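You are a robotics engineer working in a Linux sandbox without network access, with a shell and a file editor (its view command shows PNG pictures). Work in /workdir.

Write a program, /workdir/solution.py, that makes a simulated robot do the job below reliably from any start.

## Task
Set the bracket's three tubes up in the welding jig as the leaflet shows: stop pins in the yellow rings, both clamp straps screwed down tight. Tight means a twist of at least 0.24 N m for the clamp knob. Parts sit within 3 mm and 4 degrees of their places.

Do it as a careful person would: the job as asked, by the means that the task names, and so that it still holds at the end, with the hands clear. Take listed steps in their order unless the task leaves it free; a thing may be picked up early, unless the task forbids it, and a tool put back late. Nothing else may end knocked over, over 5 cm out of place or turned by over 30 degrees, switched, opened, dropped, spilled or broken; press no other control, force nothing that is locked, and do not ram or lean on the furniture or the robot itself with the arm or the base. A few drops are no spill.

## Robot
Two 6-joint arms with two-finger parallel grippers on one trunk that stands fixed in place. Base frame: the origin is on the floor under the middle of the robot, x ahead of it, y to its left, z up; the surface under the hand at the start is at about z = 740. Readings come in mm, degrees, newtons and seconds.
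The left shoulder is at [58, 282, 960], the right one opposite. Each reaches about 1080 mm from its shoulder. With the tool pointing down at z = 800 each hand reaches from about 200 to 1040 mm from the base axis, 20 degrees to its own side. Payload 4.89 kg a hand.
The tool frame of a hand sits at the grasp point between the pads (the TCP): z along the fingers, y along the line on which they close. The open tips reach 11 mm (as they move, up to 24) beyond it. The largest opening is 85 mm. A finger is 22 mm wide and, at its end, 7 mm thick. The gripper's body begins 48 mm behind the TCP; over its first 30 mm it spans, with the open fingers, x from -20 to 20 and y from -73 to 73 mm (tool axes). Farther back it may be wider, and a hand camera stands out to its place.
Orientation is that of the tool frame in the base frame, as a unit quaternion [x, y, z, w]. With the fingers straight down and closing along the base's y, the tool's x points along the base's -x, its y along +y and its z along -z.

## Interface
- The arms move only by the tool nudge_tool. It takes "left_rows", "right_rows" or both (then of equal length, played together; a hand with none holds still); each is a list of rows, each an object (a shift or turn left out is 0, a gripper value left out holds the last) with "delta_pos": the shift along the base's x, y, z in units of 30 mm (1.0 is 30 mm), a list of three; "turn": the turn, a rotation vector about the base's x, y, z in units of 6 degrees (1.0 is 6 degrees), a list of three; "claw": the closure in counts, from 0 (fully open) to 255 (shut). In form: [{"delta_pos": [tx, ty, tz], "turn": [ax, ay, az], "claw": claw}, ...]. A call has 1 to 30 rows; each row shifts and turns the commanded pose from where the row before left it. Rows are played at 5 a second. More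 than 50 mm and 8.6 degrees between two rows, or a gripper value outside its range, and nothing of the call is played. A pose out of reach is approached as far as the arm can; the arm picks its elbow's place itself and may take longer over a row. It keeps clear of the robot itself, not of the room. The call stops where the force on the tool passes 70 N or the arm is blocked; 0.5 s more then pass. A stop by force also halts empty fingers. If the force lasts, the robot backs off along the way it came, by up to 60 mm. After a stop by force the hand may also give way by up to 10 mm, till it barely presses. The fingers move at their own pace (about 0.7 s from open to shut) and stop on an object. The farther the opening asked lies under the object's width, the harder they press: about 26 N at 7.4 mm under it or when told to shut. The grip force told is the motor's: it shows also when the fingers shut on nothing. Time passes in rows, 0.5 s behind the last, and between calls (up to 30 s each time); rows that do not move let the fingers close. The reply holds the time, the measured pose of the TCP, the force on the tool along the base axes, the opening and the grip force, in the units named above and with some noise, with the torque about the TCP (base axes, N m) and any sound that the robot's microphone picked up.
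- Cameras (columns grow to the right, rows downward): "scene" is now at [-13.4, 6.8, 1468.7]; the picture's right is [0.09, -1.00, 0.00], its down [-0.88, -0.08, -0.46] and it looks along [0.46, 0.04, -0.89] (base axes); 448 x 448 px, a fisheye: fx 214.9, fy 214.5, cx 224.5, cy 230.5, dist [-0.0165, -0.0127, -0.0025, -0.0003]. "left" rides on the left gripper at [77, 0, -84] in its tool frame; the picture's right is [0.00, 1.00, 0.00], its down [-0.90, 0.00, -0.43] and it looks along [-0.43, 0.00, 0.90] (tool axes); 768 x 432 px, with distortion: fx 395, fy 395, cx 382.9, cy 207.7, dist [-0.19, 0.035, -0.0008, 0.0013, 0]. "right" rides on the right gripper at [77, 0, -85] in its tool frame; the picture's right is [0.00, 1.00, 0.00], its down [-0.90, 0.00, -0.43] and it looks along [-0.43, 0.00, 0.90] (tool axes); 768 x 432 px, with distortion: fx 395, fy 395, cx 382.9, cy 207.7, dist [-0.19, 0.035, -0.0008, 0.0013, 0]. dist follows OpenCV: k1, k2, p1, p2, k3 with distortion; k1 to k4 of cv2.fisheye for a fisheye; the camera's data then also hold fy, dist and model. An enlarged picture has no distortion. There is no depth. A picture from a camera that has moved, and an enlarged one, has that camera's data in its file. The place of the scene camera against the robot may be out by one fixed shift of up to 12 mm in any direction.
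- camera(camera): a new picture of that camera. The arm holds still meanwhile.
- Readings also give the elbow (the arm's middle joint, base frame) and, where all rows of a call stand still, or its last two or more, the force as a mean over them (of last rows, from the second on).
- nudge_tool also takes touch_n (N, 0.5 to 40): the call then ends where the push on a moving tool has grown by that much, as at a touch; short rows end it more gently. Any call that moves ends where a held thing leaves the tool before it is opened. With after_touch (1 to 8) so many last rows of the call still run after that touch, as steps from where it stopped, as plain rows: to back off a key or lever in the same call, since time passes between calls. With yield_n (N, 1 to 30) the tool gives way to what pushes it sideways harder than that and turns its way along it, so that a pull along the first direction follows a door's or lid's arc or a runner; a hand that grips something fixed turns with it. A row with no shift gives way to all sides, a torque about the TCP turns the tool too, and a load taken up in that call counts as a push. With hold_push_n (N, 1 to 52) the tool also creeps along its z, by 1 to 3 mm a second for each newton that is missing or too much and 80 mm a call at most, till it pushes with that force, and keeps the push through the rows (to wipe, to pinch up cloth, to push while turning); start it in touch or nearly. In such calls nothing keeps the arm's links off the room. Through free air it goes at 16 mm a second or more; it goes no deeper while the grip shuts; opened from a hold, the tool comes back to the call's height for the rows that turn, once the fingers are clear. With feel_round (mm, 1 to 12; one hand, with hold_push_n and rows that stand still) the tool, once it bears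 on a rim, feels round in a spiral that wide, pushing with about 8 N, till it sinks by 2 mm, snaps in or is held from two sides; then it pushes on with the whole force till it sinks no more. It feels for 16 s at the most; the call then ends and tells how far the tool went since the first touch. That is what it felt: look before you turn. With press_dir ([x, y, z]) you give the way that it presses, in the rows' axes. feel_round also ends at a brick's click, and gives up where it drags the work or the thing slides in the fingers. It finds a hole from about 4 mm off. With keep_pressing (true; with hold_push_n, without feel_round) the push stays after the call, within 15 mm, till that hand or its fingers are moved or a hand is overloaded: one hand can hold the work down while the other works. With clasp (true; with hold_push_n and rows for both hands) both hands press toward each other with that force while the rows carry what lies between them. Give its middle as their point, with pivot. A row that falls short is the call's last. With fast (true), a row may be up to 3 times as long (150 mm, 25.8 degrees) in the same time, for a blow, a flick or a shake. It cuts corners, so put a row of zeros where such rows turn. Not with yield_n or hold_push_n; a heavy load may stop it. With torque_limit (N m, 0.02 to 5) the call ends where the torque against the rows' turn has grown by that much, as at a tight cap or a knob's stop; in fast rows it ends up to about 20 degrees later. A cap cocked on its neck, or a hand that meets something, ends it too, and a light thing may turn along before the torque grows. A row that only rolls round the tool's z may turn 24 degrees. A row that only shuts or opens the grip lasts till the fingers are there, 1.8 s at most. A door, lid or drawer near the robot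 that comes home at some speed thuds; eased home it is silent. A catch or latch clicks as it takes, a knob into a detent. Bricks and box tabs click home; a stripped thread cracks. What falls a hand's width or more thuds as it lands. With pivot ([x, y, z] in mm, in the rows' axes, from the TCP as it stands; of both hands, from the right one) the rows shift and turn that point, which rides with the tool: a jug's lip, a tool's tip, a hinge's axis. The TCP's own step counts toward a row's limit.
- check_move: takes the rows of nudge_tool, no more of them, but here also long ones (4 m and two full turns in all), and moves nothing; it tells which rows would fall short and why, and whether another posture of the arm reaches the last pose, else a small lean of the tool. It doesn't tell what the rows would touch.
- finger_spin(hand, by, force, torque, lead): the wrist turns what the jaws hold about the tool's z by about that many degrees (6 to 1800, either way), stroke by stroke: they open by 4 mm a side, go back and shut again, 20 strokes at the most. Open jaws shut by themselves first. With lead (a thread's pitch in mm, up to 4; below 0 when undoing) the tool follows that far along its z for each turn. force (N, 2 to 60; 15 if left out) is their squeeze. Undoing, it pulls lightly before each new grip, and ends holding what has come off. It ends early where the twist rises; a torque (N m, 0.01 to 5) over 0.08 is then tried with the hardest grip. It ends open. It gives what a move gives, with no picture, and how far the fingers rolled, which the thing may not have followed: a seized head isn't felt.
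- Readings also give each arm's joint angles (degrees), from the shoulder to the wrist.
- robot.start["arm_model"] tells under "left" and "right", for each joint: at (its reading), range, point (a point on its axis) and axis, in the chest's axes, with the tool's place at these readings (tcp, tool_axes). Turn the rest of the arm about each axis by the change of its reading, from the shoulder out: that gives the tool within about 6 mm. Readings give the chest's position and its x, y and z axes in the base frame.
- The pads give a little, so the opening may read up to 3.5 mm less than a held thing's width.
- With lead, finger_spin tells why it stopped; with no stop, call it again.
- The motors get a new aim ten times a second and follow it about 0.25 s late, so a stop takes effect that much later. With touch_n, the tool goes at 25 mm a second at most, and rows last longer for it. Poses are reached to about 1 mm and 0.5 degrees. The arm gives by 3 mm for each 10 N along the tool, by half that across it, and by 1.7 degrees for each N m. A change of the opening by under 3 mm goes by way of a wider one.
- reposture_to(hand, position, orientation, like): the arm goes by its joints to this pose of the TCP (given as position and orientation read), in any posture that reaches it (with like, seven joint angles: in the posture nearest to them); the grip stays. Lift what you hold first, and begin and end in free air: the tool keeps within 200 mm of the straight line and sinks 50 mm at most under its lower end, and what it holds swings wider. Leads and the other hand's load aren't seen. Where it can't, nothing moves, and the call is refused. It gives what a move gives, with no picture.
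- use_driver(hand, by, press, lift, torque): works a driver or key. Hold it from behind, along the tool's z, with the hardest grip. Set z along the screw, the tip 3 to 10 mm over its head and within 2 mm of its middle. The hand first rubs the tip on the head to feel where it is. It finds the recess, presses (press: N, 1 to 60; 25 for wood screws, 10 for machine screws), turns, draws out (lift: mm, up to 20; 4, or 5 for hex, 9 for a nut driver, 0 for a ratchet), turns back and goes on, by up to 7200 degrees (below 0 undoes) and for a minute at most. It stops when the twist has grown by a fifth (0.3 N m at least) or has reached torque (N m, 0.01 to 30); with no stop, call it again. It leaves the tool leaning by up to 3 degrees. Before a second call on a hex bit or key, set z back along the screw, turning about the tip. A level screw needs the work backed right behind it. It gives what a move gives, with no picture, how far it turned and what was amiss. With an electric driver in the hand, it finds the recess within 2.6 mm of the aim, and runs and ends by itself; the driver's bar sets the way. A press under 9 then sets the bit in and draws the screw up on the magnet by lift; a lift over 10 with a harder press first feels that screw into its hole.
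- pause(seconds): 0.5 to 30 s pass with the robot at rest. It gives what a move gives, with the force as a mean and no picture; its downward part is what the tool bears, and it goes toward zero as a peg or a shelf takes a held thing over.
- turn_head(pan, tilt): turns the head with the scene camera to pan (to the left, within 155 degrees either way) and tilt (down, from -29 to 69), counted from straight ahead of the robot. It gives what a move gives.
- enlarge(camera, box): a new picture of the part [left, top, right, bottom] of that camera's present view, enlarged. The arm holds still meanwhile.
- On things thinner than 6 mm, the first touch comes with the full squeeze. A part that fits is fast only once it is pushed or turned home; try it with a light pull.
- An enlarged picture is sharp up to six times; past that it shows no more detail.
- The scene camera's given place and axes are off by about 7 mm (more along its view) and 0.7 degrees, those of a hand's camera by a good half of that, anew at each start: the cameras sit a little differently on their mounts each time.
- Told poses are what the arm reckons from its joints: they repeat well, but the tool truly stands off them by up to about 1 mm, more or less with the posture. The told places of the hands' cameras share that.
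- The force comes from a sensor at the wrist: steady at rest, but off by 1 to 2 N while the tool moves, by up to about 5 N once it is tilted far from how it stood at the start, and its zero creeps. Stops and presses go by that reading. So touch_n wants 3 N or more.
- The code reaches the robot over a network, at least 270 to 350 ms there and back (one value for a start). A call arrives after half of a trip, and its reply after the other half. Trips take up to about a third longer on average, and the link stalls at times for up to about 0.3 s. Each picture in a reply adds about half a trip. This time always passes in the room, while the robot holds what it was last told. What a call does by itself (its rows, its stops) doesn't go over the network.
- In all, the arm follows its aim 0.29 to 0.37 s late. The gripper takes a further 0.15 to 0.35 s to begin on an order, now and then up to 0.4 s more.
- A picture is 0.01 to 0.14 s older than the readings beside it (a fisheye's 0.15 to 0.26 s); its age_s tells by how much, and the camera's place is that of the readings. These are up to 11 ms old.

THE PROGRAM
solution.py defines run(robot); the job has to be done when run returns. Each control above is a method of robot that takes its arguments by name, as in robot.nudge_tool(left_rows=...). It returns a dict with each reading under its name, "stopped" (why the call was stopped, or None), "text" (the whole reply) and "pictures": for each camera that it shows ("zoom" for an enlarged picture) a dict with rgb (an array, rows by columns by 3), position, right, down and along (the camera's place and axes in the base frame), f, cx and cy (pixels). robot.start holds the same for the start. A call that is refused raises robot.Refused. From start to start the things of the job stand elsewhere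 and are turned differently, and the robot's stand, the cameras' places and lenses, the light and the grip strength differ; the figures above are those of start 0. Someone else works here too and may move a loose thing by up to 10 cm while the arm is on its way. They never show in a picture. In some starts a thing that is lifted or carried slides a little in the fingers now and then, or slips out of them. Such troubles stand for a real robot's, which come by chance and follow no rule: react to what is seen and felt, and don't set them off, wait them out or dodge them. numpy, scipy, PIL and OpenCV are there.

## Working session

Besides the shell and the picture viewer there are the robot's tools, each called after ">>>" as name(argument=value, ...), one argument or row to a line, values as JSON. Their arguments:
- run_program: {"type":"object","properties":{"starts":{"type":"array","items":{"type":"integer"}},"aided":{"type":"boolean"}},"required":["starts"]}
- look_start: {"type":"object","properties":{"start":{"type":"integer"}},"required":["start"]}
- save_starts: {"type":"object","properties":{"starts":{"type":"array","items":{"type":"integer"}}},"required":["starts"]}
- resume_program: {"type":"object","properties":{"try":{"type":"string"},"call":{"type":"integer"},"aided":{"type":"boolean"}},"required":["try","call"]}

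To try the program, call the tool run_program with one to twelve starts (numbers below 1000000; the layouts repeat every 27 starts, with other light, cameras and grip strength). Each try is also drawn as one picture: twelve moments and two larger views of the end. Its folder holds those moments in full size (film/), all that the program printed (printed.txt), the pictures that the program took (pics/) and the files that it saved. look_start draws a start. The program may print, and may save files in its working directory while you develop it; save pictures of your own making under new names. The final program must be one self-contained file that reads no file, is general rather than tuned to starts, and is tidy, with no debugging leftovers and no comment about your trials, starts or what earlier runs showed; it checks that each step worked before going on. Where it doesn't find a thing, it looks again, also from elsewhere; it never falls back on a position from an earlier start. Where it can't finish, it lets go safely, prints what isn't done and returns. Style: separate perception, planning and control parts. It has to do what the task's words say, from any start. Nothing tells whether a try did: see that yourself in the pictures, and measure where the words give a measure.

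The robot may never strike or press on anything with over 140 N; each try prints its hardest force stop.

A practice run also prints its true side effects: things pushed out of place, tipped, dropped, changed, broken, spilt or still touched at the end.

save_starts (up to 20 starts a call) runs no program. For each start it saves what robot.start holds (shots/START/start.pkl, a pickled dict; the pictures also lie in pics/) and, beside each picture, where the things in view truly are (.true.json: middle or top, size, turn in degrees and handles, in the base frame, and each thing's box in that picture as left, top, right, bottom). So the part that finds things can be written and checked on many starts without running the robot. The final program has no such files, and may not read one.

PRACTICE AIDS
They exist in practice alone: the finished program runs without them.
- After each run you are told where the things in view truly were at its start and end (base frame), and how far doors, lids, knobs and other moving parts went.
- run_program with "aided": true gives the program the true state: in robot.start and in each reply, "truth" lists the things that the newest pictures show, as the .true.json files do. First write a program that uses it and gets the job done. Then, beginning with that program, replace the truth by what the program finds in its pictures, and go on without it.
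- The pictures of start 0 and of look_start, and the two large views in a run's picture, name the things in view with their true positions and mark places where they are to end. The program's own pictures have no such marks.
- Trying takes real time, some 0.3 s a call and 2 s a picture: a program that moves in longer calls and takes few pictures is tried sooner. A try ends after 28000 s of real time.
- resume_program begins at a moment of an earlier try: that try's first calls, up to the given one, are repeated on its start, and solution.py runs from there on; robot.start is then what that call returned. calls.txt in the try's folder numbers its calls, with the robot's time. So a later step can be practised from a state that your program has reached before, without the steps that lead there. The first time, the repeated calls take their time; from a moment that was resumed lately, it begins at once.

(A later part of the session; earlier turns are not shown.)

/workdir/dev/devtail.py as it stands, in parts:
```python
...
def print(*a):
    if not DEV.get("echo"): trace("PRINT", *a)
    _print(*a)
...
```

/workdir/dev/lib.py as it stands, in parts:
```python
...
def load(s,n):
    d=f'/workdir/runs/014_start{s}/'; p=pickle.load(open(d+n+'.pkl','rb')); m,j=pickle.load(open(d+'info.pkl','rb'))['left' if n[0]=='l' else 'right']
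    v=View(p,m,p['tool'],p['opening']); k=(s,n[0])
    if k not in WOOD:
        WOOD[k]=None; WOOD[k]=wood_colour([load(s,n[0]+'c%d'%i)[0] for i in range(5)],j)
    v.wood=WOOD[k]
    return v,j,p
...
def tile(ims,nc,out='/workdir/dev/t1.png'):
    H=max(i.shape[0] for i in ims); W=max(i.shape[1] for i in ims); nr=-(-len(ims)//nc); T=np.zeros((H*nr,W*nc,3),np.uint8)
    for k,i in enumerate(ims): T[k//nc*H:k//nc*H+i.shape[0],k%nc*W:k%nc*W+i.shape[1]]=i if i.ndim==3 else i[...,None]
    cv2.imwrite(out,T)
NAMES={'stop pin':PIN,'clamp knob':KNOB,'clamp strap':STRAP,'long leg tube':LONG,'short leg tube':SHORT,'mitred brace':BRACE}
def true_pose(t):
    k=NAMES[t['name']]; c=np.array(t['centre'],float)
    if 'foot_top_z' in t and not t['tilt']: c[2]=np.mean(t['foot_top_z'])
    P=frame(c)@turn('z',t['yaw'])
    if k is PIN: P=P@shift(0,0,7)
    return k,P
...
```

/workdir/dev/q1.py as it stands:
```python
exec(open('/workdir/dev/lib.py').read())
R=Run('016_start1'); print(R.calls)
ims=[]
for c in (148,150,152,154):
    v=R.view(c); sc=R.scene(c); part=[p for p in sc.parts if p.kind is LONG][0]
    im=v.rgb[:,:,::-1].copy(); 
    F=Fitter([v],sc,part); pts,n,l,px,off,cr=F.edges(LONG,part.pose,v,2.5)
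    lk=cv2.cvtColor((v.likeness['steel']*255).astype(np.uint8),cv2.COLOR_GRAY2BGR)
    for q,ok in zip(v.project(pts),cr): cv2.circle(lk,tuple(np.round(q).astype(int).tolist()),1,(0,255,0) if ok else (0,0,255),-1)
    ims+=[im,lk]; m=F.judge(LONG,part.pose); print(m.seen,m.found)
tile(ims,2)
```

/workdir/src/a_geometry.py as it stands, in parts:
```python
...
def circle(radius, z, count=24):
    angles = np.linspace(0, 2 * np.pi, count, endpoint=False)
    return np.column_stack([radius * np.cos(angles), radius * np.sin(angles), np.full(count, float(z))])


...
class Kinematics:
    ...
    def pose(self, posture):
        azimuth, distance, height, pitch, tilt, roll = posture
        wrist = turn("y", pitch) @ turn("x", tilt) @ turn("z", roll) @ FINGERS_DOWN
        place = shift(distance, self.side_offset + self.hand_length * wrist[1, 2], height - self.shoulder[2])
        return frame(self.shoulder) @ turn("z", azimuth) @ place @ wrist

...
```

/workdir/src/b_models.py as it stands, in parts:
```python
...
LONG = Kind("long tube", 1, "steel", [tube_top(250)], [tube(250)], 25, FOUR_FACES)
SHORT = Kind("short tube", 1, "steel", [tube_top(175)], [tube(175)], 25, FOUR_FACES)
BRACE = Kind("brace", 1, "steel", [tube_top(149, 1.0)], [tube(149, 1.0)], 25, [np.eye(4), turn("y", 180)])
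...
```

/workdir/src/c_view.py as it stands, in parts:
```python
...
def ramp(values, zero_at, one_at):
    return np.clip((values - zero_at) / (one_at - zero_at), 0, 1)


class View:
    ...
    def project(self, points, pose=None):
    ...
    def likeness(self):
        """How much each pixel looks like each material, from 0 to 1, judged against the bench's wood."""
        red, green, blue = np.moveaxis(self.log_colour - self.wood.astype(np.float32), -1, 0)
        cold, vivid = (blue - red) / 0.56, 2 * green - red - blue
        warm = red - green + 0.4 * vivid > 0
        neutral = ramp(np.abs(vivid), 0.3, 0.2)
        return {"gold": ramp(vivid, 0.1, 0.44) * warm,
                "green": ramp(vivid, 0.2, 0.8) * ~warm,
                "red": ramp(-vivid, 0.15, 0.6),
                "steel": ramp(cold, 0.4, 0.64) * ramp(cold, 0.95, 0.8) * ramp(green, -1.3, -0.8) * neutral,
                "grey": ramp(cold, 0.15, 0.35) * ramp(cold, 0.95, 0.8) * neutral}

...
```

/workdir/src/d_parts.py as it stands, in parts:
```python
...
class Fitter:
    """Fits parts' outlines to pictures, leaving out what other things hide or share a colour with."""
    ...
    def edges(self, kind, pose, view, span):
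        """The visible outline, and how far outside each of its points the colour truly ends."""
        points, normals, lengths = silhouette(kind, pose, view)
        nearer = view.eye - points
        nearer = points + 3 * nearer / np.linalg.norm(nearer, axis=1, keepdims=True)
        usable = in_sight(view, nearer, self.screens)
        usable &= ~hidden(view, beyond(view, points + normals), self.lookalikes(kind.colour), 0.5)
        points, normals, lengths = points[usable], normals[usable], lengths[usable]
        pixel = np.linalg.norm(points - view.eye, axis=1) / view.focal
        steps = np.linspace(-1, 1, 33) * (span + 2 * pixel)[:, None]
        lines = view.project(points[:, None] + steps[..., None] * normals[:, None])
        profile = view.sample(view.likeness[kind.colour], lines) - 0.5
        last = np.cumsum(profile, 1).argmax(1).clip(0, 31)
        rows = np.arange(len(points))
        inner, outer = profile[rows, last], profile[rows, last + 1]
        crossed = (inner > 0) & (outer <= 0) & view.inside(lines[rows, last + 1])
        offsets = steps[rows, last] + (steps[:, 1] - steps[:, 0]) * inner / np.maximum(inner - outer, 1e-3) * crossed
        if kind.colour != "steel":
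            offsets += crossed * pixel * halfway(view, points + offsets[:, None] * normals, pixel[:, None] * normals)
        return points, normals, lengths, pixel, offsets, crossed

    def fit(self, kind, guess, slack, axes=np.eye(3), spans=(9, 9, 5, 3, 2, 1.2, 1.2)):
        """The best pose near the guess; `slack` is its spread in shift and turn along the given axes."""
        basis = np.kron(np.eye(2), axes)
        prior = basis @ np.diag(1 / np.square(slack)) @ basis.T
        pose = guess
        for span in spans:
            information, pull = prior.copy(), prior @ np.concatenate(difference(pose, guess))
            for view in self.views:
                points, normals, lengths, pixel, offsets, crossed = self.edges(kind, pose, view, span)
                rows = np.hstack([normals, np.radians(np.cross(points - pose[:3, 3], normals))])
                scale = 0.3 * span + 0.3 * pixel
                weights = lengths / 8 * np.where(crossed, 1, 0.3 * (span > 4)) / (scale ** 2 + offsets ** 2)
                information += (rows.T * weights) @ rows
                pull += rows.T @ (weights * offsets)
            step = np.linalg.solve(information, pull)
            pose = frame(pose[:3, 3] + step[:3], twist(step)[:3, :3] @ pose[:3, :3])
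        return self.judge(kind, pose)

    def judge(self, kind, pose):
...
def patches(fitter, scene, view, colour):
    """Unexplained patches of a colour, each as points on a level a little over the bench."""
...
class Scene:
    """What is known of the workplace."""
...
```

View /workdir/dev/t1.png

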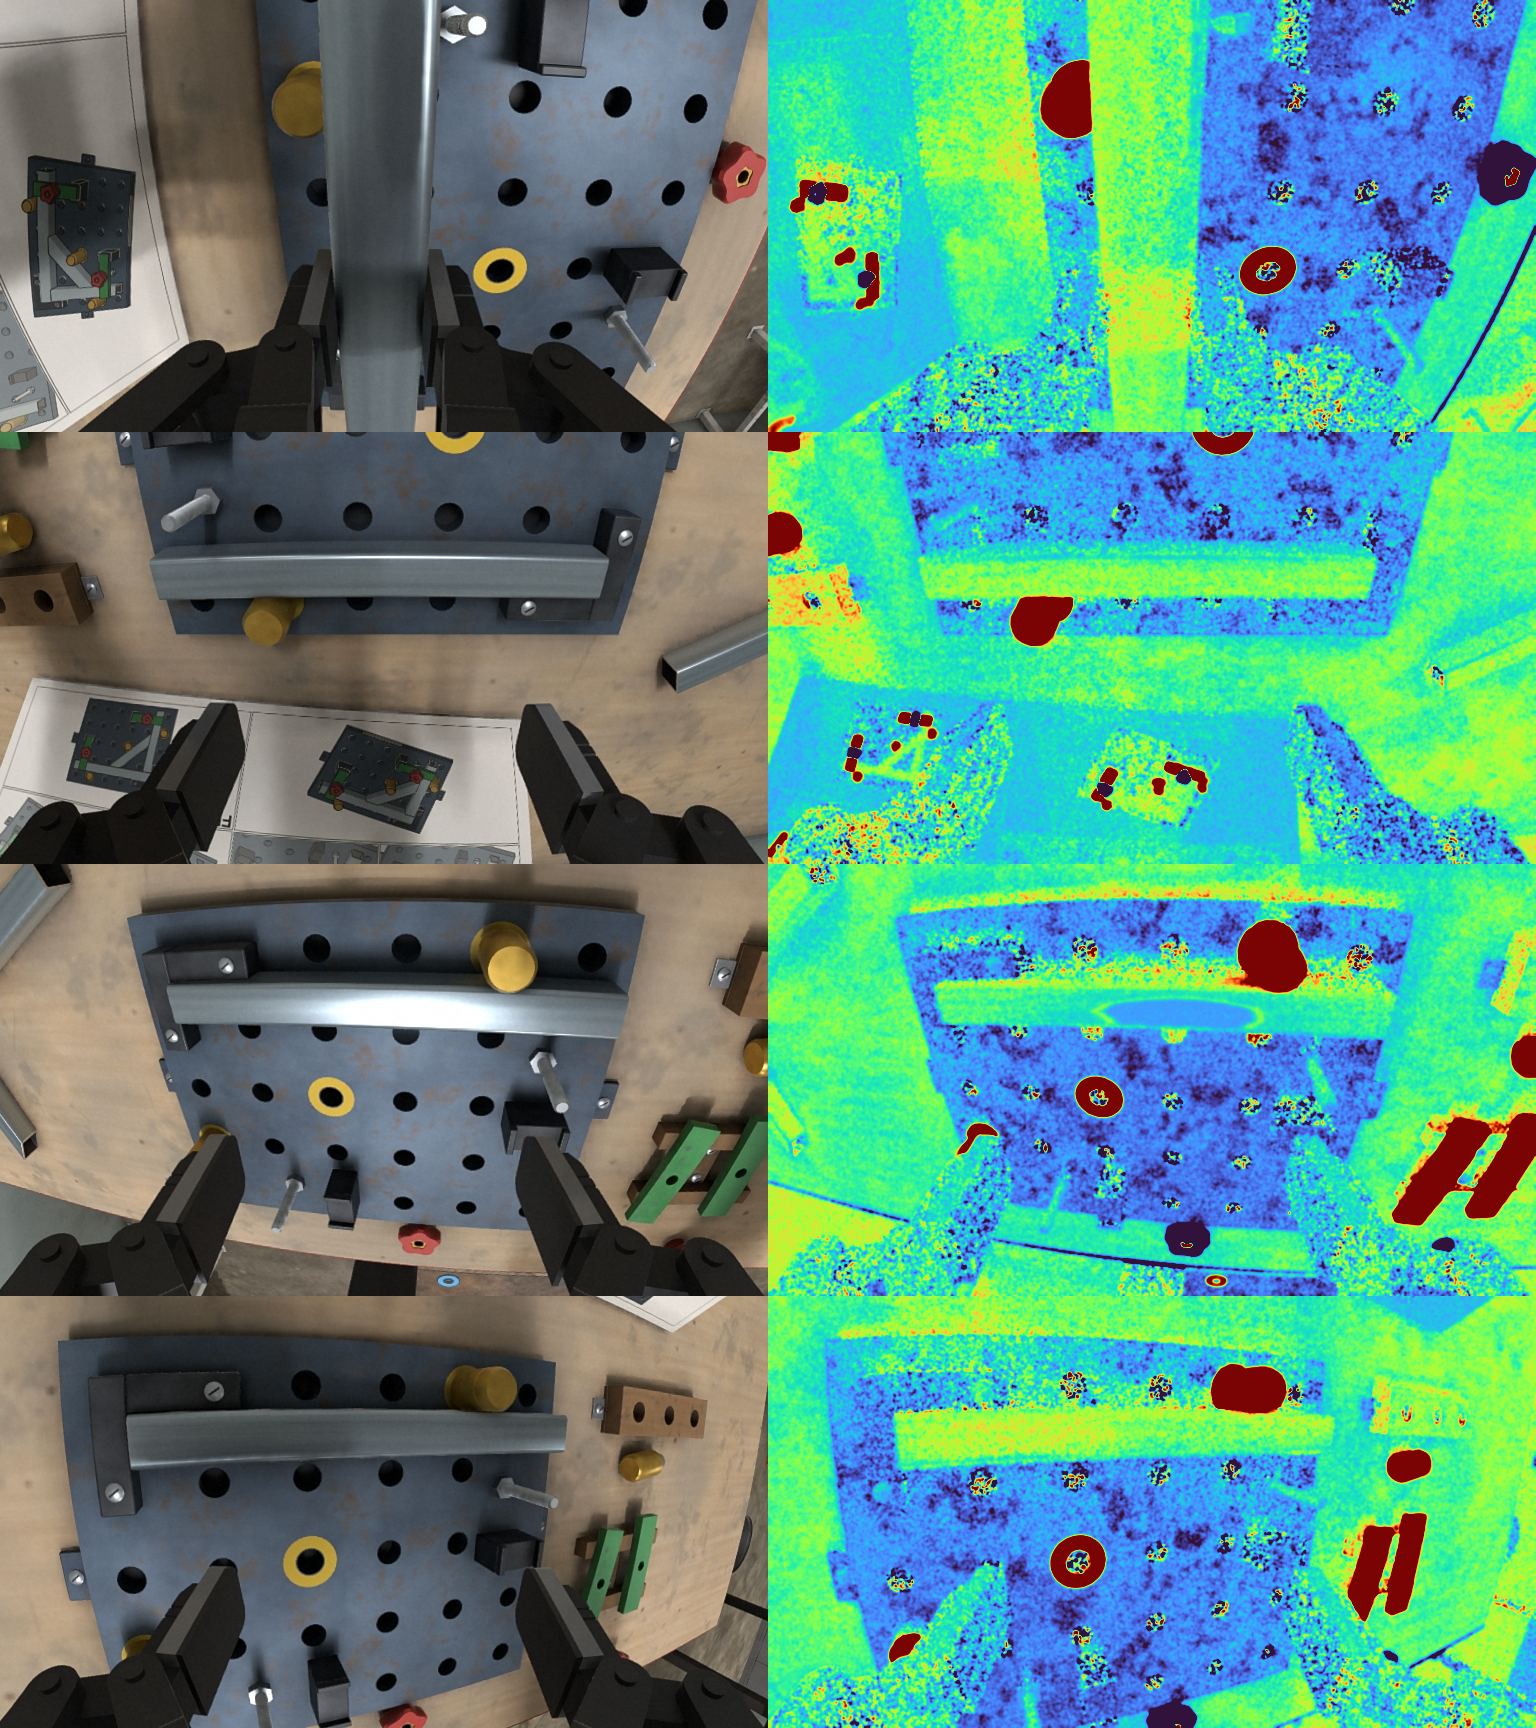

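View /workdir/dev/t2.png

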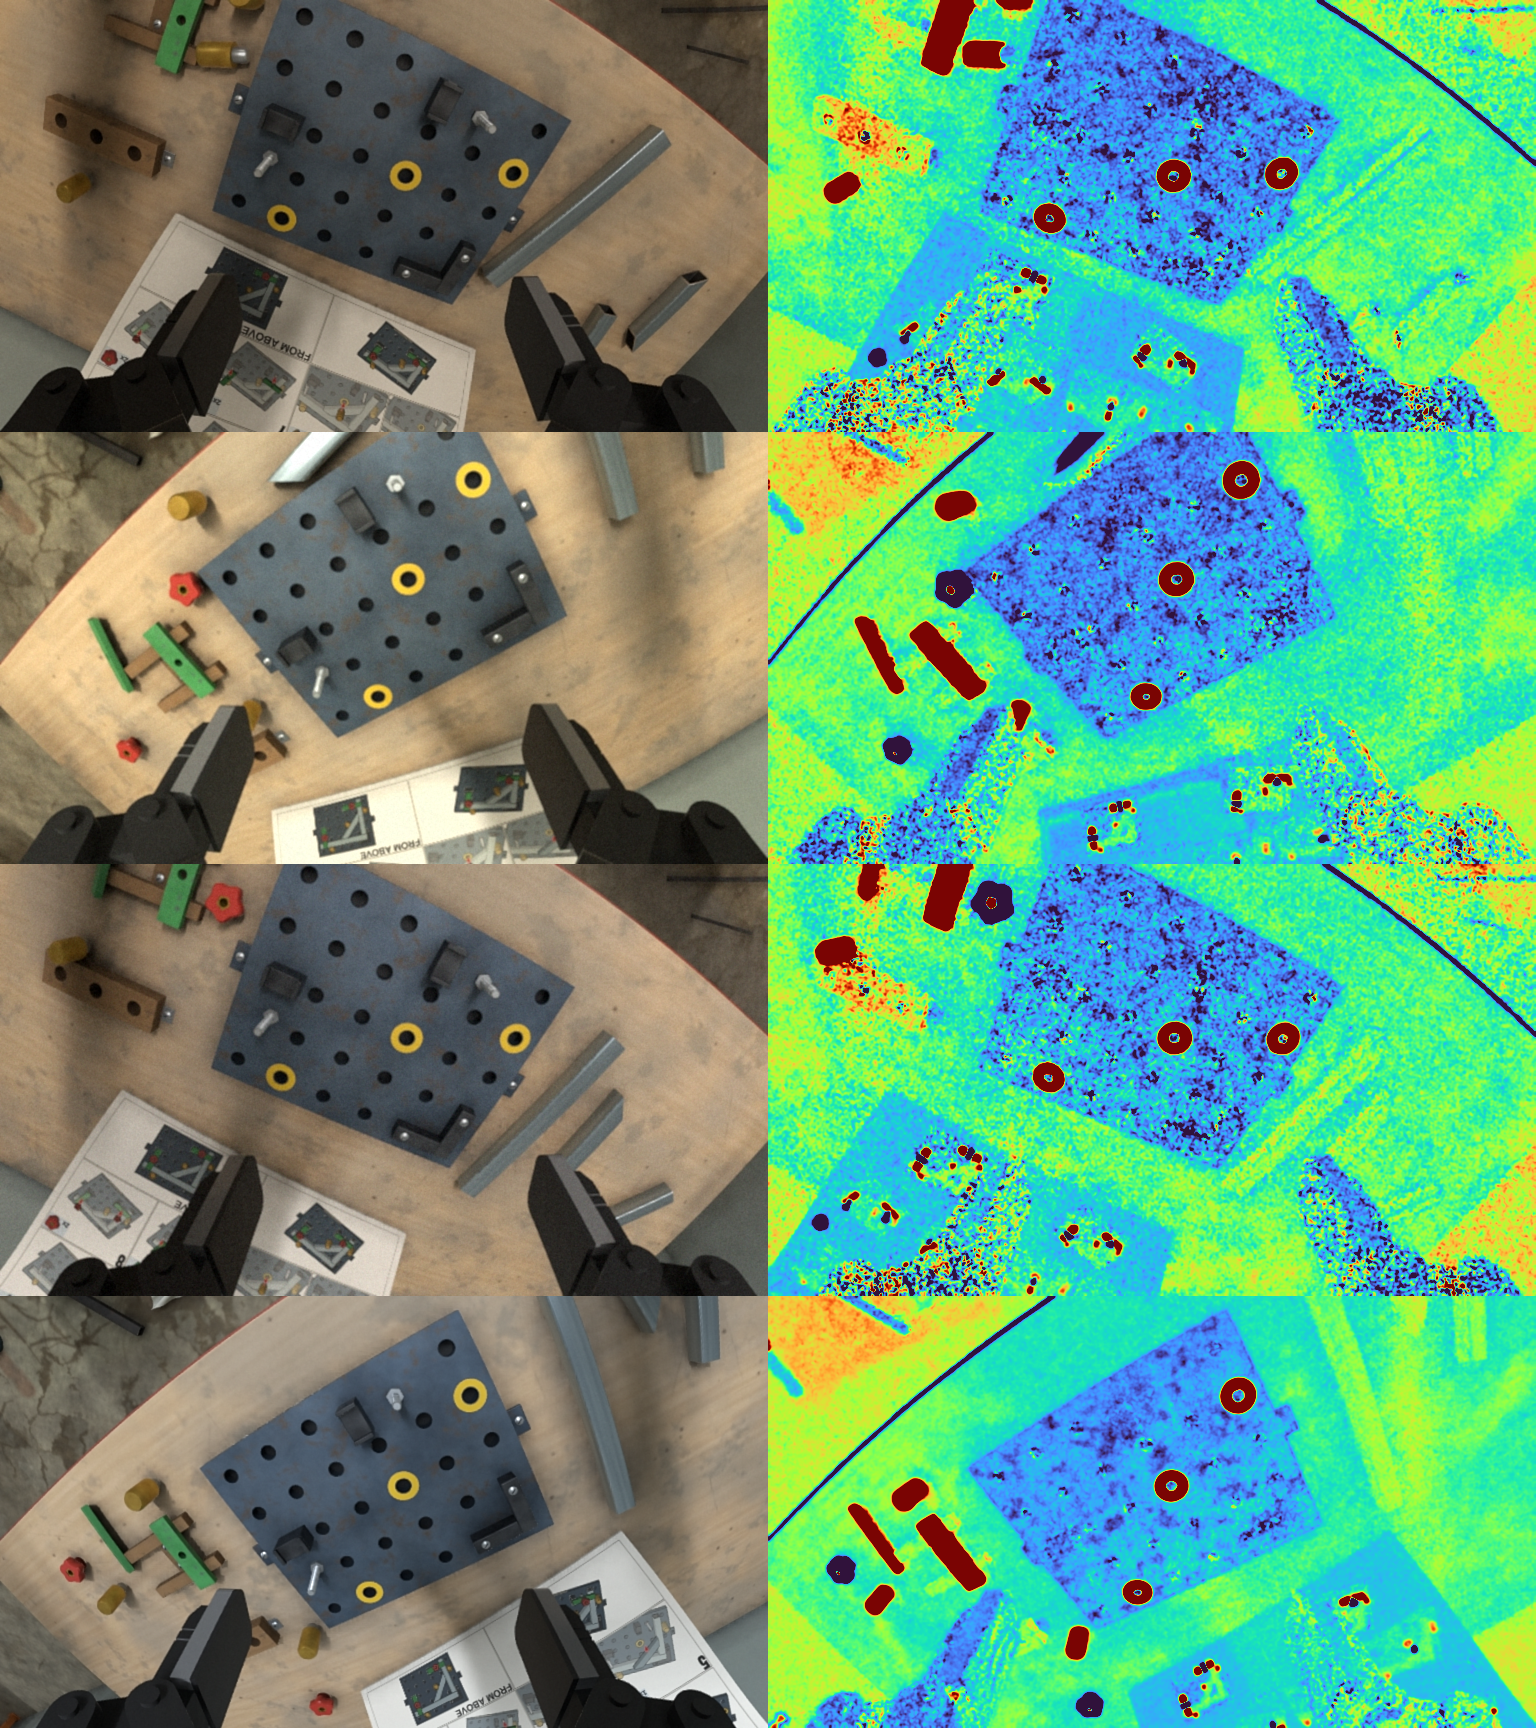

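```bash
cd /workdir && cat dev/p1.py; python - <<'E'
import re
p='/workdir/src/c_view.py'; s=open(p).read()
s=s.replace('''        neutral = ramp(np.abs(vivid), 0.3, 0.2)
''','''        neutral = ramp(np.abs(vivid), 0.3, 0.2)
        unpainted = np.maximum(ramp(cv2.GaussianBlur(vivid, (0, 0), 1.3), -0.04, 0), ramp(green, -0.2, 0.1))
''').replace('''ramp(green, -1.3, -0.8) * neutral,''','''ramp(green, -1.3, -0.8) * neutral * unpainted,''')
open(p,'w').write(s)
E
python dev/q1.py; time python dev/p1.py 2>&1 | grep -v -e 'p pin' -e knob -e strap | head -60
```

```text
exec(open('/workdir/dev/lib.py').read())
ims=[]
for s in (0,4,6,10,14,24):
    TR=[t for c in ('scene','right','left') for t in json.load(open(f'shots/{s}/pics/000_{c}.true.json'))['things']]
    t0=time.time(); v,j,p=load(s,'rc0'); sc=Scene(j)
    Lf=find_leaflet([load(s,n)[0] for n in ('rc0','rc1','rc2','rw0')],j); t1=time.time()
    print(s,'leaflet',None if Lf is None else (apply(inverse(j),Lf[:3,3]),heading(Lf[:3,0])),round(t1-t0,1))
    if Lf is not None: sc.leaflet=LEAFLET.at(Lf)
    for h in 'rl':
        V=[load(s,h+n)[0] for n in ('w0','w1')]; discover(V,sc)
    print('  time',round(time.time()-t1,1),'missing',[k.name for k in sc.missing()])
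    for q in sc.parts: print('   ',err(q,TR))
    for n in ('rw0','lw0'):
        v=load(s,n)[0]; im=big(v,1); wire(im,v,sc.leaflet)
        for q in sc.parts: draw(im,v,q.kind,q.pose)
        ims.append(im)
    pickle.dump([(KINDS.index(q.kind),q.pose) for q in sc.parts]+[Lf],open(f'dev/scene{s}.pkl','wb'))
tile(ims[4:12],2)
[3, 5, 7, 9, 11, 13, 17, 19, 21, 23, 25, 28, 31, 34, 36, 38, 48, 51, 53, 55, 57, 65, 78, 80, 82, 85, 87, 95, 107, 109, 111, 113, 115, 123, 148, 150, 152, 154, 156, 158, 160, 162, 164, 166, 168, 170, 172, 174, 176, 178, 180, 182, 184, 186, 188, 190, 192, 194, 196, 198, 200, 202, 204, 206, 208, 210]
[ 22.7 237.3  22.7 237.3] [ 19.3 208.9  22.7 232.8]
[ 22.9 235.3  22.6 216.8] [ 16.4 203.1  20.7 123.4]
[ 23.7 226.   23.5 226. ] [ 22.1 193.7  20.  217.7]
[ 23.9 223.   24.  218.7] [ 11.7 218.5  22.  209.9]
0 leaflet (array([174.,  18., -16.]), -5.08658536837407) 0.7
  time 3.6 missing ['brace']
     tube [0.3 1.  0.5] dyaw 0.5 lean 0/0
     tube [1.  0.9 0.5] dyaw -0.1 lean 0/0
4 leaflet (array([ 236., -117.,  -16.]), -10.051519662985648) 0.6
  time 2.2 missing []
    brace [-0.5 -1.4  0.1] dyaw -0.3 lean 0/0
     tube [-1.4  0.8  0.1] dyaw 0.2 lean 0/0
     tube [-1.1 -0.1  0.1] dyaw 0.1 lean 0/0
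6 leaflet (array([182.,  99., -16.]), 6.029512181227283) 0.5
  time 2.4 missing []
     tube [ 1.3 -0.8  0.3] dyaw 0.0 lean 0/0
     tube [ 0.5 -0.5  0.3] dyaw 0.1 lean 0/0
    brace [-0.5  0.6  0.3] dyaw 0.6 lean 0/0
10 leaflet (array([242., -45., -16.]), -5.886487139429283) 0.5
  time 3.4 missing ['long tube']
    brace [-1.6 -0.3  1. ] dyaw 0.3 lean 0/0
     tube [-2.6 -2.6  1. ] dyaw -0.6 lean 0/0
14 leaflet (array([208.,  96., -16.]), 16.05338982968562) 0.6
  time 2.9 missing ['long tube']
     tube [ 0.8 -1.   1. ] dyaw -0.0 lean 0/0
    brace [0.  0.6 1. ] dyaw 0.5 lean 0/0
24 leaflet (array([228.,  18., -16.]), 10.849431834788476) 0.6
  time 2.5 missing []
     tube [-0.6 -6.   0.1] dyaw -0.6 lean 0/0
    brace [-2.  -0.1  0.1] dyaw 0.4 lean 0/0
     tube [-2.  -0.9  0.1] dyaw 0.4 lean 0/0
real	0m21.467s
user	0m22.298s
sys	0m0.641s
```

View /workdir/dev/t1.png

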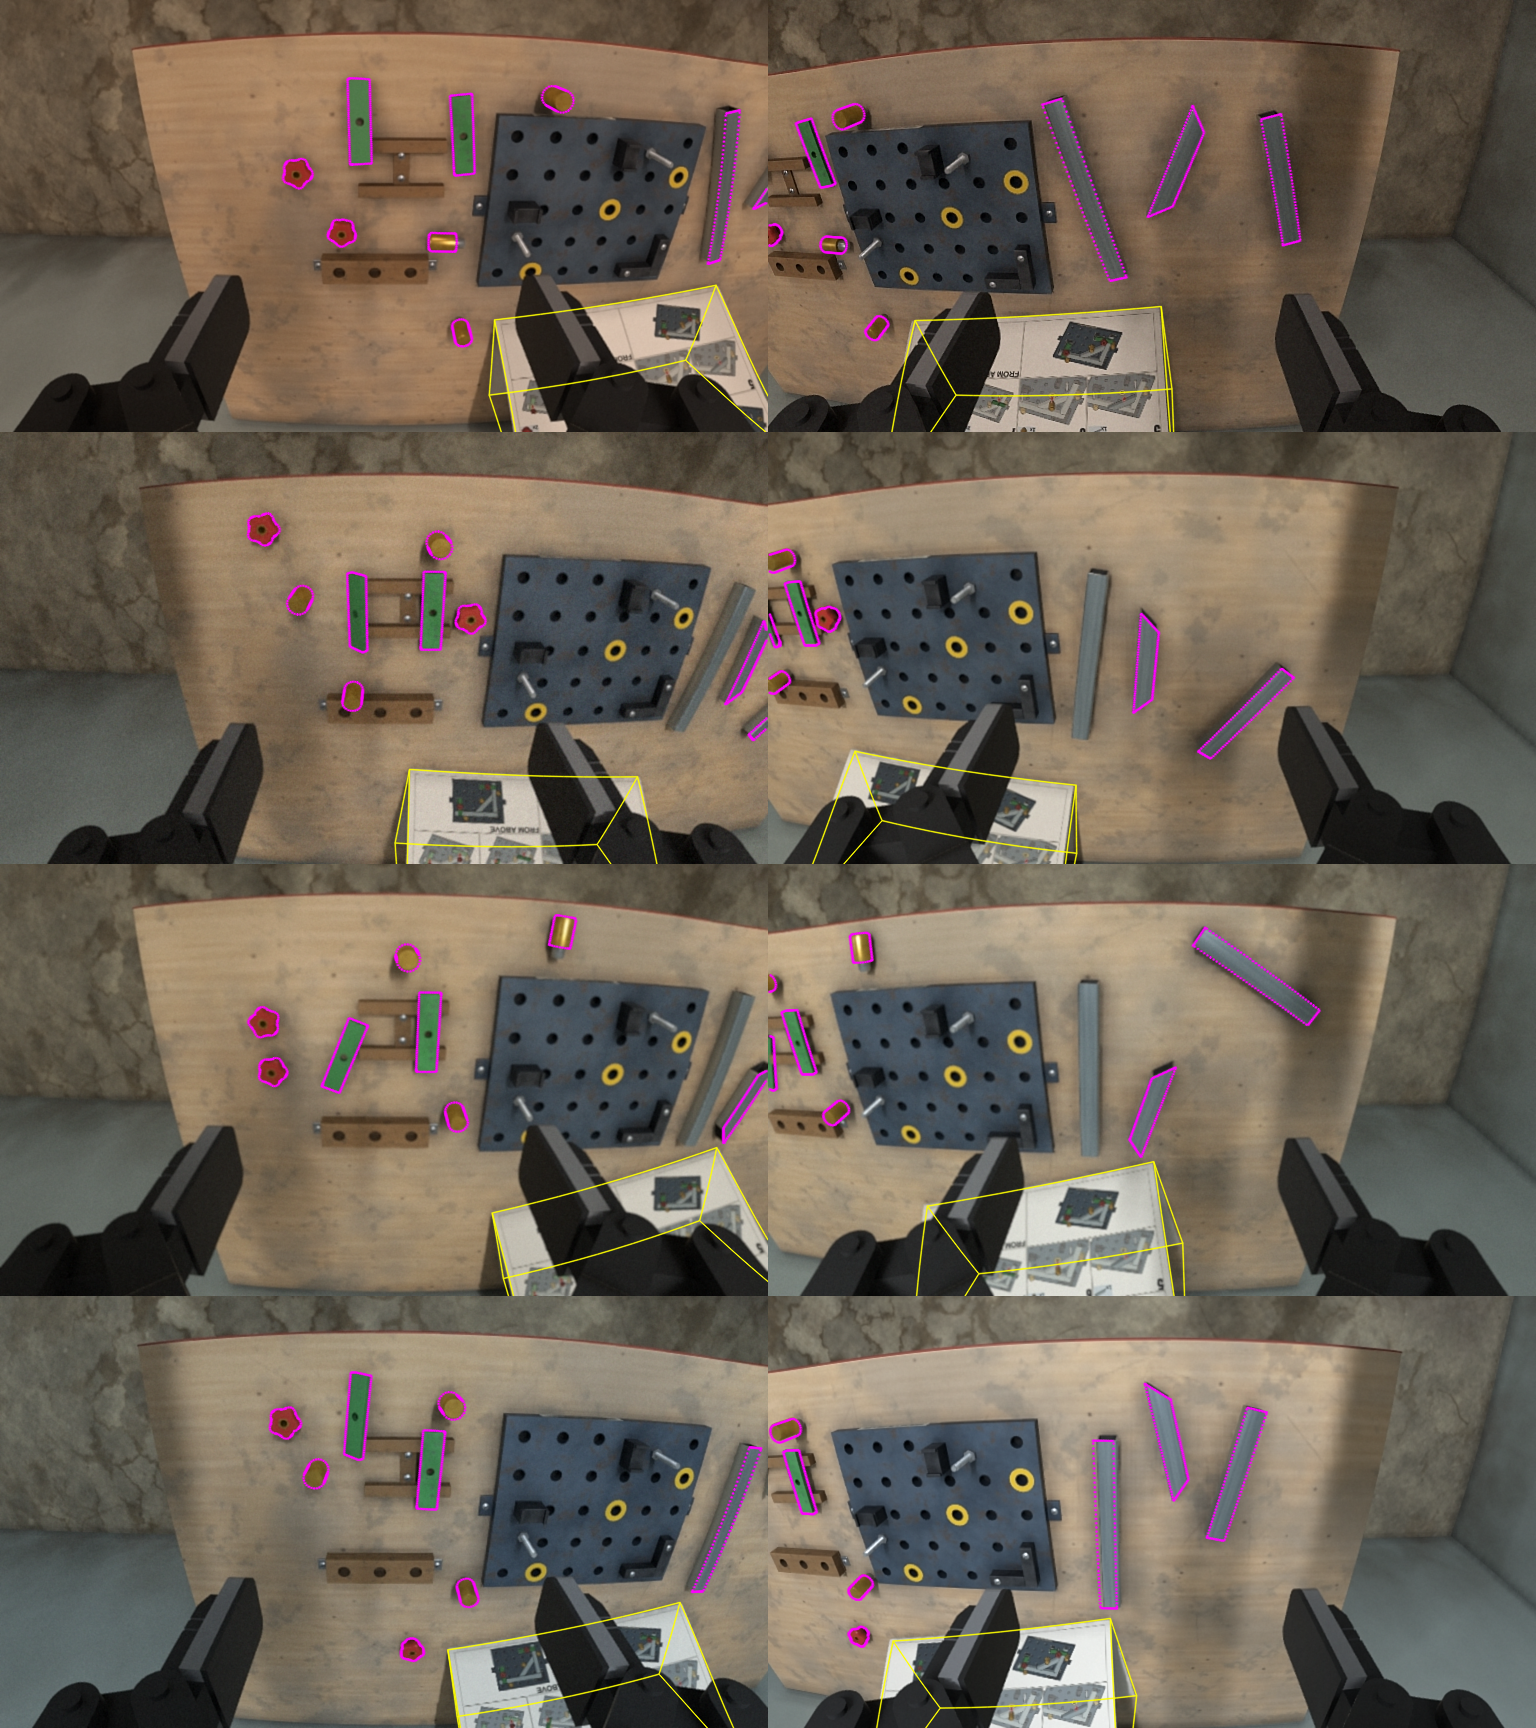

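```bash
cd /workdir && git init -q 2>/dev/null; printf 'runs\nshots\n*.png\n*.pkl\nstart*\nlooks\n' > .gitignore; git add -A >/dev/null 2>&1; git -c user.name=a -c user.email=a@b commit -qm draft; python - <<'E'
p='/workdir/src/d_parts.py'; s=open(p).read()
s=s.replace('''        """The visible outline, and how far outside each of its points the colour truly ends."""''','''        """The visible outline, and how far outside each of its points the colour truly ends.

        A tube's colour may end anywhere on the side that faces the camera.
        """''')
s=s.replace('''        steps = np.linspace(-1, 1, 33) * (span + 2 * pixel)[:, None]
''','''        side = np.maximum(-kind.width * normals @ pose[:3, 2], 0) * (np.abs(normals @ pose[:3, 0]) < 0.5) * (kind.colour == "steel")
        steps = np.linspace(-span - 2 * pixel, span + 2 * pixel + side, 33, axis=1)
''')
s=s.replace('''        if kind.colour != "steel":
            offsets += crossed''','''        if kind.colour == "steel":
            offsets -= np.clip(offsets, 0, side)
        else:
            offsets += crossed''')
s=s.replace('''np.where(crossed, 1, 0.3 * (span > 4)) / (scale''','''np.where(crossed, 1, 0.3 * (span > 4)) * np.where(offsets, 1, 0.1) / (scale''')
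open(p,'w').write(s)
E
python dev/q1.py; time python dev/p1.py 2>&1 | grep -v -e 'p pin' -e knob -e strap | head -60
```

```text
[3, 5, 7, 9, 11, 13, 17, 19, 21, 23, 25, 28, 31, 34, 36, 38, 48, 51, 53, 55, 57, 65, 78, 80, 82, 85, 87, 95, 107, 109, 111, 113, 115, 123, 148, 150, 152, 154, 156, 158, 160, 162, 164, 166, 168, 170, 172, 174, 176, 178, 180, 182, 184, 186, 188, 190, 192, 194, 196, 198, 200, 202, 204, 206, 208, 210]
[ 22.7 237.3  22.7 237.3] [ 19.3 236.9  22.7 232.8]
[ 22.9 235.3  22.6 216.8] [ 16.4 203.1  20.7 216.3]
[ 23.7 226.   23.5 226. ] [ 22.1 225.4  20.  217.7]
[ 23.9 223.   24.  218.7] [ 11.7 218.5  22.  212.5]
0 leaflet (array([174.,  18., -16.]), -5.08658536837407) 0.7
  time 4.1 missing ['brace']
     tube [0.3 1.  0.5] dyaw 0.5 lean 0/0
     tube [1.  0.9 0.5] dyaw -0.1 lean 0/0
4 leaflet (array([ 236., -117.,  -16.]), -10.051519662985648) 0.6
  time 2.5 missing []
    brace [-0.4 -1.2  0.1] dyaw -0.2 lean 0/0
     tube [-1.4  0.7  0.1] dyaw 0.3 lean 0/0
     tube [-1.   0.3  0.1] dyaw 0.0 lean 0/0
6 leaflet (array([182.,  99., -16.]), 6.029512181227283) 0.6
  time 2.8 missing []
     tube [ 1.3 -0.8  0.3] dyaw -0.0 lean 0/0
     tube [ 0.5 -0.5  0.3] dyaw 0.2 lean 0/0
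    brace [-1.   0.9  0.3] dyaw 1.1 lean 0/0
10 leaflet (array([242., -45., -16.]), -5.886487139429283) 0.5
  time 3.3 missing ['long tube']
    brace [-1.6 -0.2  1. ] dyaw 0.3 lean 0/0
     tube [-2.4 -2.2  1. ] dyaw -0.5 lean 0/0
14 leaflet (array([208.,  96., -16.]), 16.05338982968562) 0.6
  time 3.1 missing ['long tube']
     tube [ 0.8 -1.   1. ] dyaw -0.0 lean 0/0
    brace [0.1 0.7 1. ] dyaw 0.6 lean 0/0
24 leaflet (array([228.,  18., -16.]), 10.849431834788476) 0.6
  time 2.6 missing []
     tube [-0.6 -6.1  0.1] dyaw -0.6 lean 0/0
    brace [-2.  -0.2  0.1] dyaw 0.4 lean 0/0
     tube [-1.9 -0.7  0.1] dyaw 0.6 lean 0/0bash: git: command not found

real	0m22.840s
user	0m23.756s
sys	0m0.592s
```

```bash
cd /workdir && rm -f .gitignore; mkdir -p bak && cp -r src bak/src_$(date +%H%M) && cat > dev/q3.py <<'E'
exec(open('/workdir/dev/lib.py').read())
ims=[]
for s in (0,10,14,24):
    TR=[t for c in ('scene','right','left') for t in json.load(open(f'shots/{s}/pics/000_{c}.true.json'))['things']]
    v,j,p=load(s,'lw0'); sc=Scene(j)
    for n in ('lw0','lw1'):
        v=load(s,n)[0]; lk=cv2.cvtColor((v.likeness['steel']*255).astype(np.uint8),cv2.COLOR_GRAY2BGR)
        for t in TR:
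            if NAMES.get(t['name']) in (LONG,SHORT,BRACE):
                k,P=true_pose(t); F=Fitter([v],sc); pts,nn,l,px,off,cr=F.edges(k,P,v,2.5)
                for q,ok in zip(v.project(pts),cr): cv2.circle(lk,tuple(np.round(q).astype(int).tolist()),1,(0,255,0) if ok else (0,0,255),-1)
                m=F.judge(k,P); print(s,n,k.name,m.seen,m.found)
        print([len(q)*6.25 for q in patches(Fitter([v],sc),sc,v,'steel')])
        ims+=[lk]
tile(ims,2)
E
python dev/q3.py
```

```text
0 lw0 long tube [ 24.  227.6  24.  227.5] [ 14.2 116.2  21.4 217.5]
0 lw0 short tube [ 0.  90.7 24.  87. ] [ 0.  87.9 17.4 76.5]
0 lw0 brace [ 34.3  90.8  27.4 134. ] [  8.5  89.4  22.4 113.4]
0 lw0 long tube [ 24.  227.6  24.  227.5] [ 14.2 116.2  21.4 217.5]
0 lw0 short tube [ 0.  90.7 24.  87. ] [ 0.  87.9 17.4 76.5]
0 lw0 brace [ 34.3  90.8  27.4 134. ] [  8.5  89.4  22.4 113.4]
0 lw0 long tube [ 24.  227.6  24.  227.5] [ 14.2 116.2  21.4 217.5]
0 lw0 short tube [ 0.  90.7 24.  87. ] [ 0.  87.9 17.4 76.5]
0 lw0 brace [ 34.3  90.8  27.4 134. ] [  8.5  89.4  22.4 113.4]
[5206.25, 2468.75, 1600.0]
0 lw1 long tube [  0.  162.5  22.5 168.6] [  0.   61.1  20.4 168.6]
0 lw1 short tube [ 0.  99.3 23.6 96.3] [ 0.  99.3 17.1 70.1]
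0 lw1 brace [ 34.1  95.4  31.  140.4] [ 13.9  89.   27.2 128.6]
0 lw1 long tube [  0.  162.5  22.5 168.6] [  0.   61.1  20.4 168.6]
0 lw1 short tube [ 0.  99.3 23.6 96.3] [ 0.  99.3 17.1 70.1]
0 lw1 brace [ 34.1  95.4  31.  140.4] [ 13.9  89.   27.2 128.6]
0 lw1 long tube [  0.  162.5  22.5 168.6] [  0.   61.1  20.4 168.6]
0 lw1 short tube [ 0.  99.3 23.6 96.3] [ 0.  99.3 17.1 70.1]
0 lw1 brace [ 34.1  95.4  31.  140.4] [ 13.9  89.   27.2 128.6]
[3625.0, 2500.0, 1625.0]
10 lw0 long tube [ 23.9 216.9  23.9 217.1] [ 19.9 208.1   9.6 153.6]
10 lw0 short tube [  0.  145.4  20.5 160.8] [  0.    7.4  14.4 160.8]
10 lw0 brace [ 31.4  87.8  32.4 129.9] [ 14.3  42.6  28.6 120. ]
10 lw0 long tube [ 23.9 216.9  23.9 217.1] [ 19.9 208.1   9.6 153.6]
10 lw0 short tube [  0.  145.4  20.5 160.8] [  0.    7.4  14.4 160.8]
10 lw0 brace [ 31.4  87.8  32.4 129.9] [ 14.3  42.6  28.6 120. ]
10 lw0 long tube [ 23.9 216.9  23.9 217.1] [ 19.9 208.1   9.6 153.6]
10 lw0 short tube [  0.  145.4  20.5 160.8] [  0.    7.4  14.4 160.8]
10 lw0 brace [ 31.4  87.8  32.4 129.9] [ 14.3  42.6  28.6 120. ]
[5243.75, 2581.25, 2712.5]
10 lw1 long tube [  0.  226.3  22.4 232.3] [  0.  218.6   7.2 223.3]
10 lw1 short tube [  0.  143.8  22.7 158.5] [  0.   47.2  19.1 158.5]
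10 lw1 brace [ 29.4  94.6  34.1 139.4] [ 22.5  94.6  28.8 128.9]
10 lw1 long tube [  0.  226.3  22.4 232.3] [  0.  218.6   7.2 223.3]
10 lw1 short tube [  0.  143.8  22.7 158.5] [  0.   47.2  19.1 158.5]
10 lw1 brace [ 29.4  94.6  34.1 139.4] [ 22.5  94.6  28.8 128.9]
10 lw1 long tube [  0.  226.3  22.4 232.3] [  0.  218.6   7.2 223.3]
10 lw1 short tube [  0.  143.8  22.7 158.5] [  0.   47.2  19.1 158.5]
10 lw1 brace [ 29.4  94.6  34.1 139.4] [ 22.5  94.6  28.8 128.9]
[4681.25, 2537.5, 2700.0]
14 lw0 long tube [ 23.9 223.   23.8 223. ] [ 17.9 214.7   7.5 143.2]
14 lw0 short tube [ 24.  164.4  24.  164.3] [ 17.6 163.4  21.1 112.7]
14 lw0 brace [ 33.5  87.4  29.1 129.1] [ 26.9  86.5  23.4 109.1]
14 lw0 long tube [ 23.9 223.   23.8 223. ] [ 17.9 214.7   7.5 143.2]
14 lw0 short tube [ 24.  164.4  24.  164.3] [ 17.6 163.4  21.1 112.7]
14 lw0 brace [ 33.5  87.4  29.1 129.1] [ 26.9  86.5  23.4 109.1]
14 lw0 long tube [ 23.9 223.   23.8 223. ] [ 17.9 214.7   7.5 143.2]
14 lw0 short tube [ 24.  164.4  24.  164.3] [ 17.6 163.4  21.1 112.7]
14 lw0 brace [ 33.5  87.4  29.1 129.1] [ 26.9  86.5  23.4 109.1]
[3743.75, 5493.75, 2456.25]
14 lw1 long tube [ 22.1 208.1   0.  208. ] [ 18.5 207.9   0.   60.7]
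14 lw1 short tube [ 0.  13.   9.9  0. ] [ 0.  13.   9.9  0. ]
14 lw1 brace [ 32.3  90.7  32.5 133.9] [ 25.3  60.8  29.  126.8]
14 lw1 long tube [ 22.1 208.1   0.  208. ] [ 18.5 207.9   0.   60.7]
14 lw1 short tube [ 0.  13.   9.9  0. ] [ 0.  13.   9.9  0. ]
14 lw1 brace [ 32.3  90.7  32.5 133.9] [ 25.3  60.8  29.  126.8]
14 lw1 long tube [ 22.1 208.1   0.  208. ] [ 18.5 207.9   0.   60.7]
14 lw1 short tube [ 0.  13.   9.9  0. ] [ 0.  13.   9.9  0. ]
14 lw1 brace [ 32.3  90.7  32.5 133.9] [ 25.3  60.8  29.  126.8]
[5031.25, 2568.75]
24 lw0 long tube [ 23.9 217.4  23.9 217.5] [ 22.3 217.4  11.4 169.6]
24 lw0 short tube [ 23.1 166.1  23.2 166.3] [ 17.6  50.8  19.1 165.9]
24 lw0 brace [ 32.4  95.7  33.8 141.3] [ 15.4  90.9  29.1 134. ]
24 lw0 long tube [ 23.9 217.4  23.9 217.5] [ 22.3 217.4  11.4 169.6]
24 lw0 short tube [ 23.1 166.1  23.2 166.3] [ 17.6  50.8  19.1 165.9]
24 lw0 brace [ 32.4  95.7  33.8 141.3] [ 15.4  90.9  29.1 134. ]
24 lw0 long tube [ 23.9 217.4  23.9 217.5] [ 22.3 217.4  11.4 169.6]
24 lw0 short tube [ 23.1 166.1  23.2 166.3] [ 17.6  50.8  19.1 165.9]
24 lw0 brace [ 32.4  95.7  33.8 141.3] [ 15.4  90.9  29.1 134. ]
[2550.0, 3956.25, 5275.0]
24 lw1 long tube [  0.  235.7  22.5 229.3] [  0.  235.3  10.1 223.6]
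24 lw1 short tube [ 24.  123.8   0.  119.4] [ 15.3 120.7   0.  115.9]
24 lw1 brace [33.1 40.   0.  73.8] [26.2 40.   0.  62.9]
24 lw1 long tube [  0.  235.7  22.5 229.3] [  0.  235.3  10.1 223.6]
24 lw1 short tube [ 24.  123.8   0.  119.4] [ 15.3 120.7   0.  115.9]
24 lw1 brace [33.1 40.   0.  73.8] [26.2 40.   0.  62.9]
24 lw1 long tube [  0.  235.7  22.5 229.3] [  0.  235.3  10.1 223.6]
24 lw1 short tube [ 24.  123.8   0.  119.4] [ 15.3 120.7   0.  115.9]
24 lw1 brace [33.1 40.   0.  73.8] [26.2 40.   0.  62.9]
[5556.25, 1218.75, 2943.75]
```

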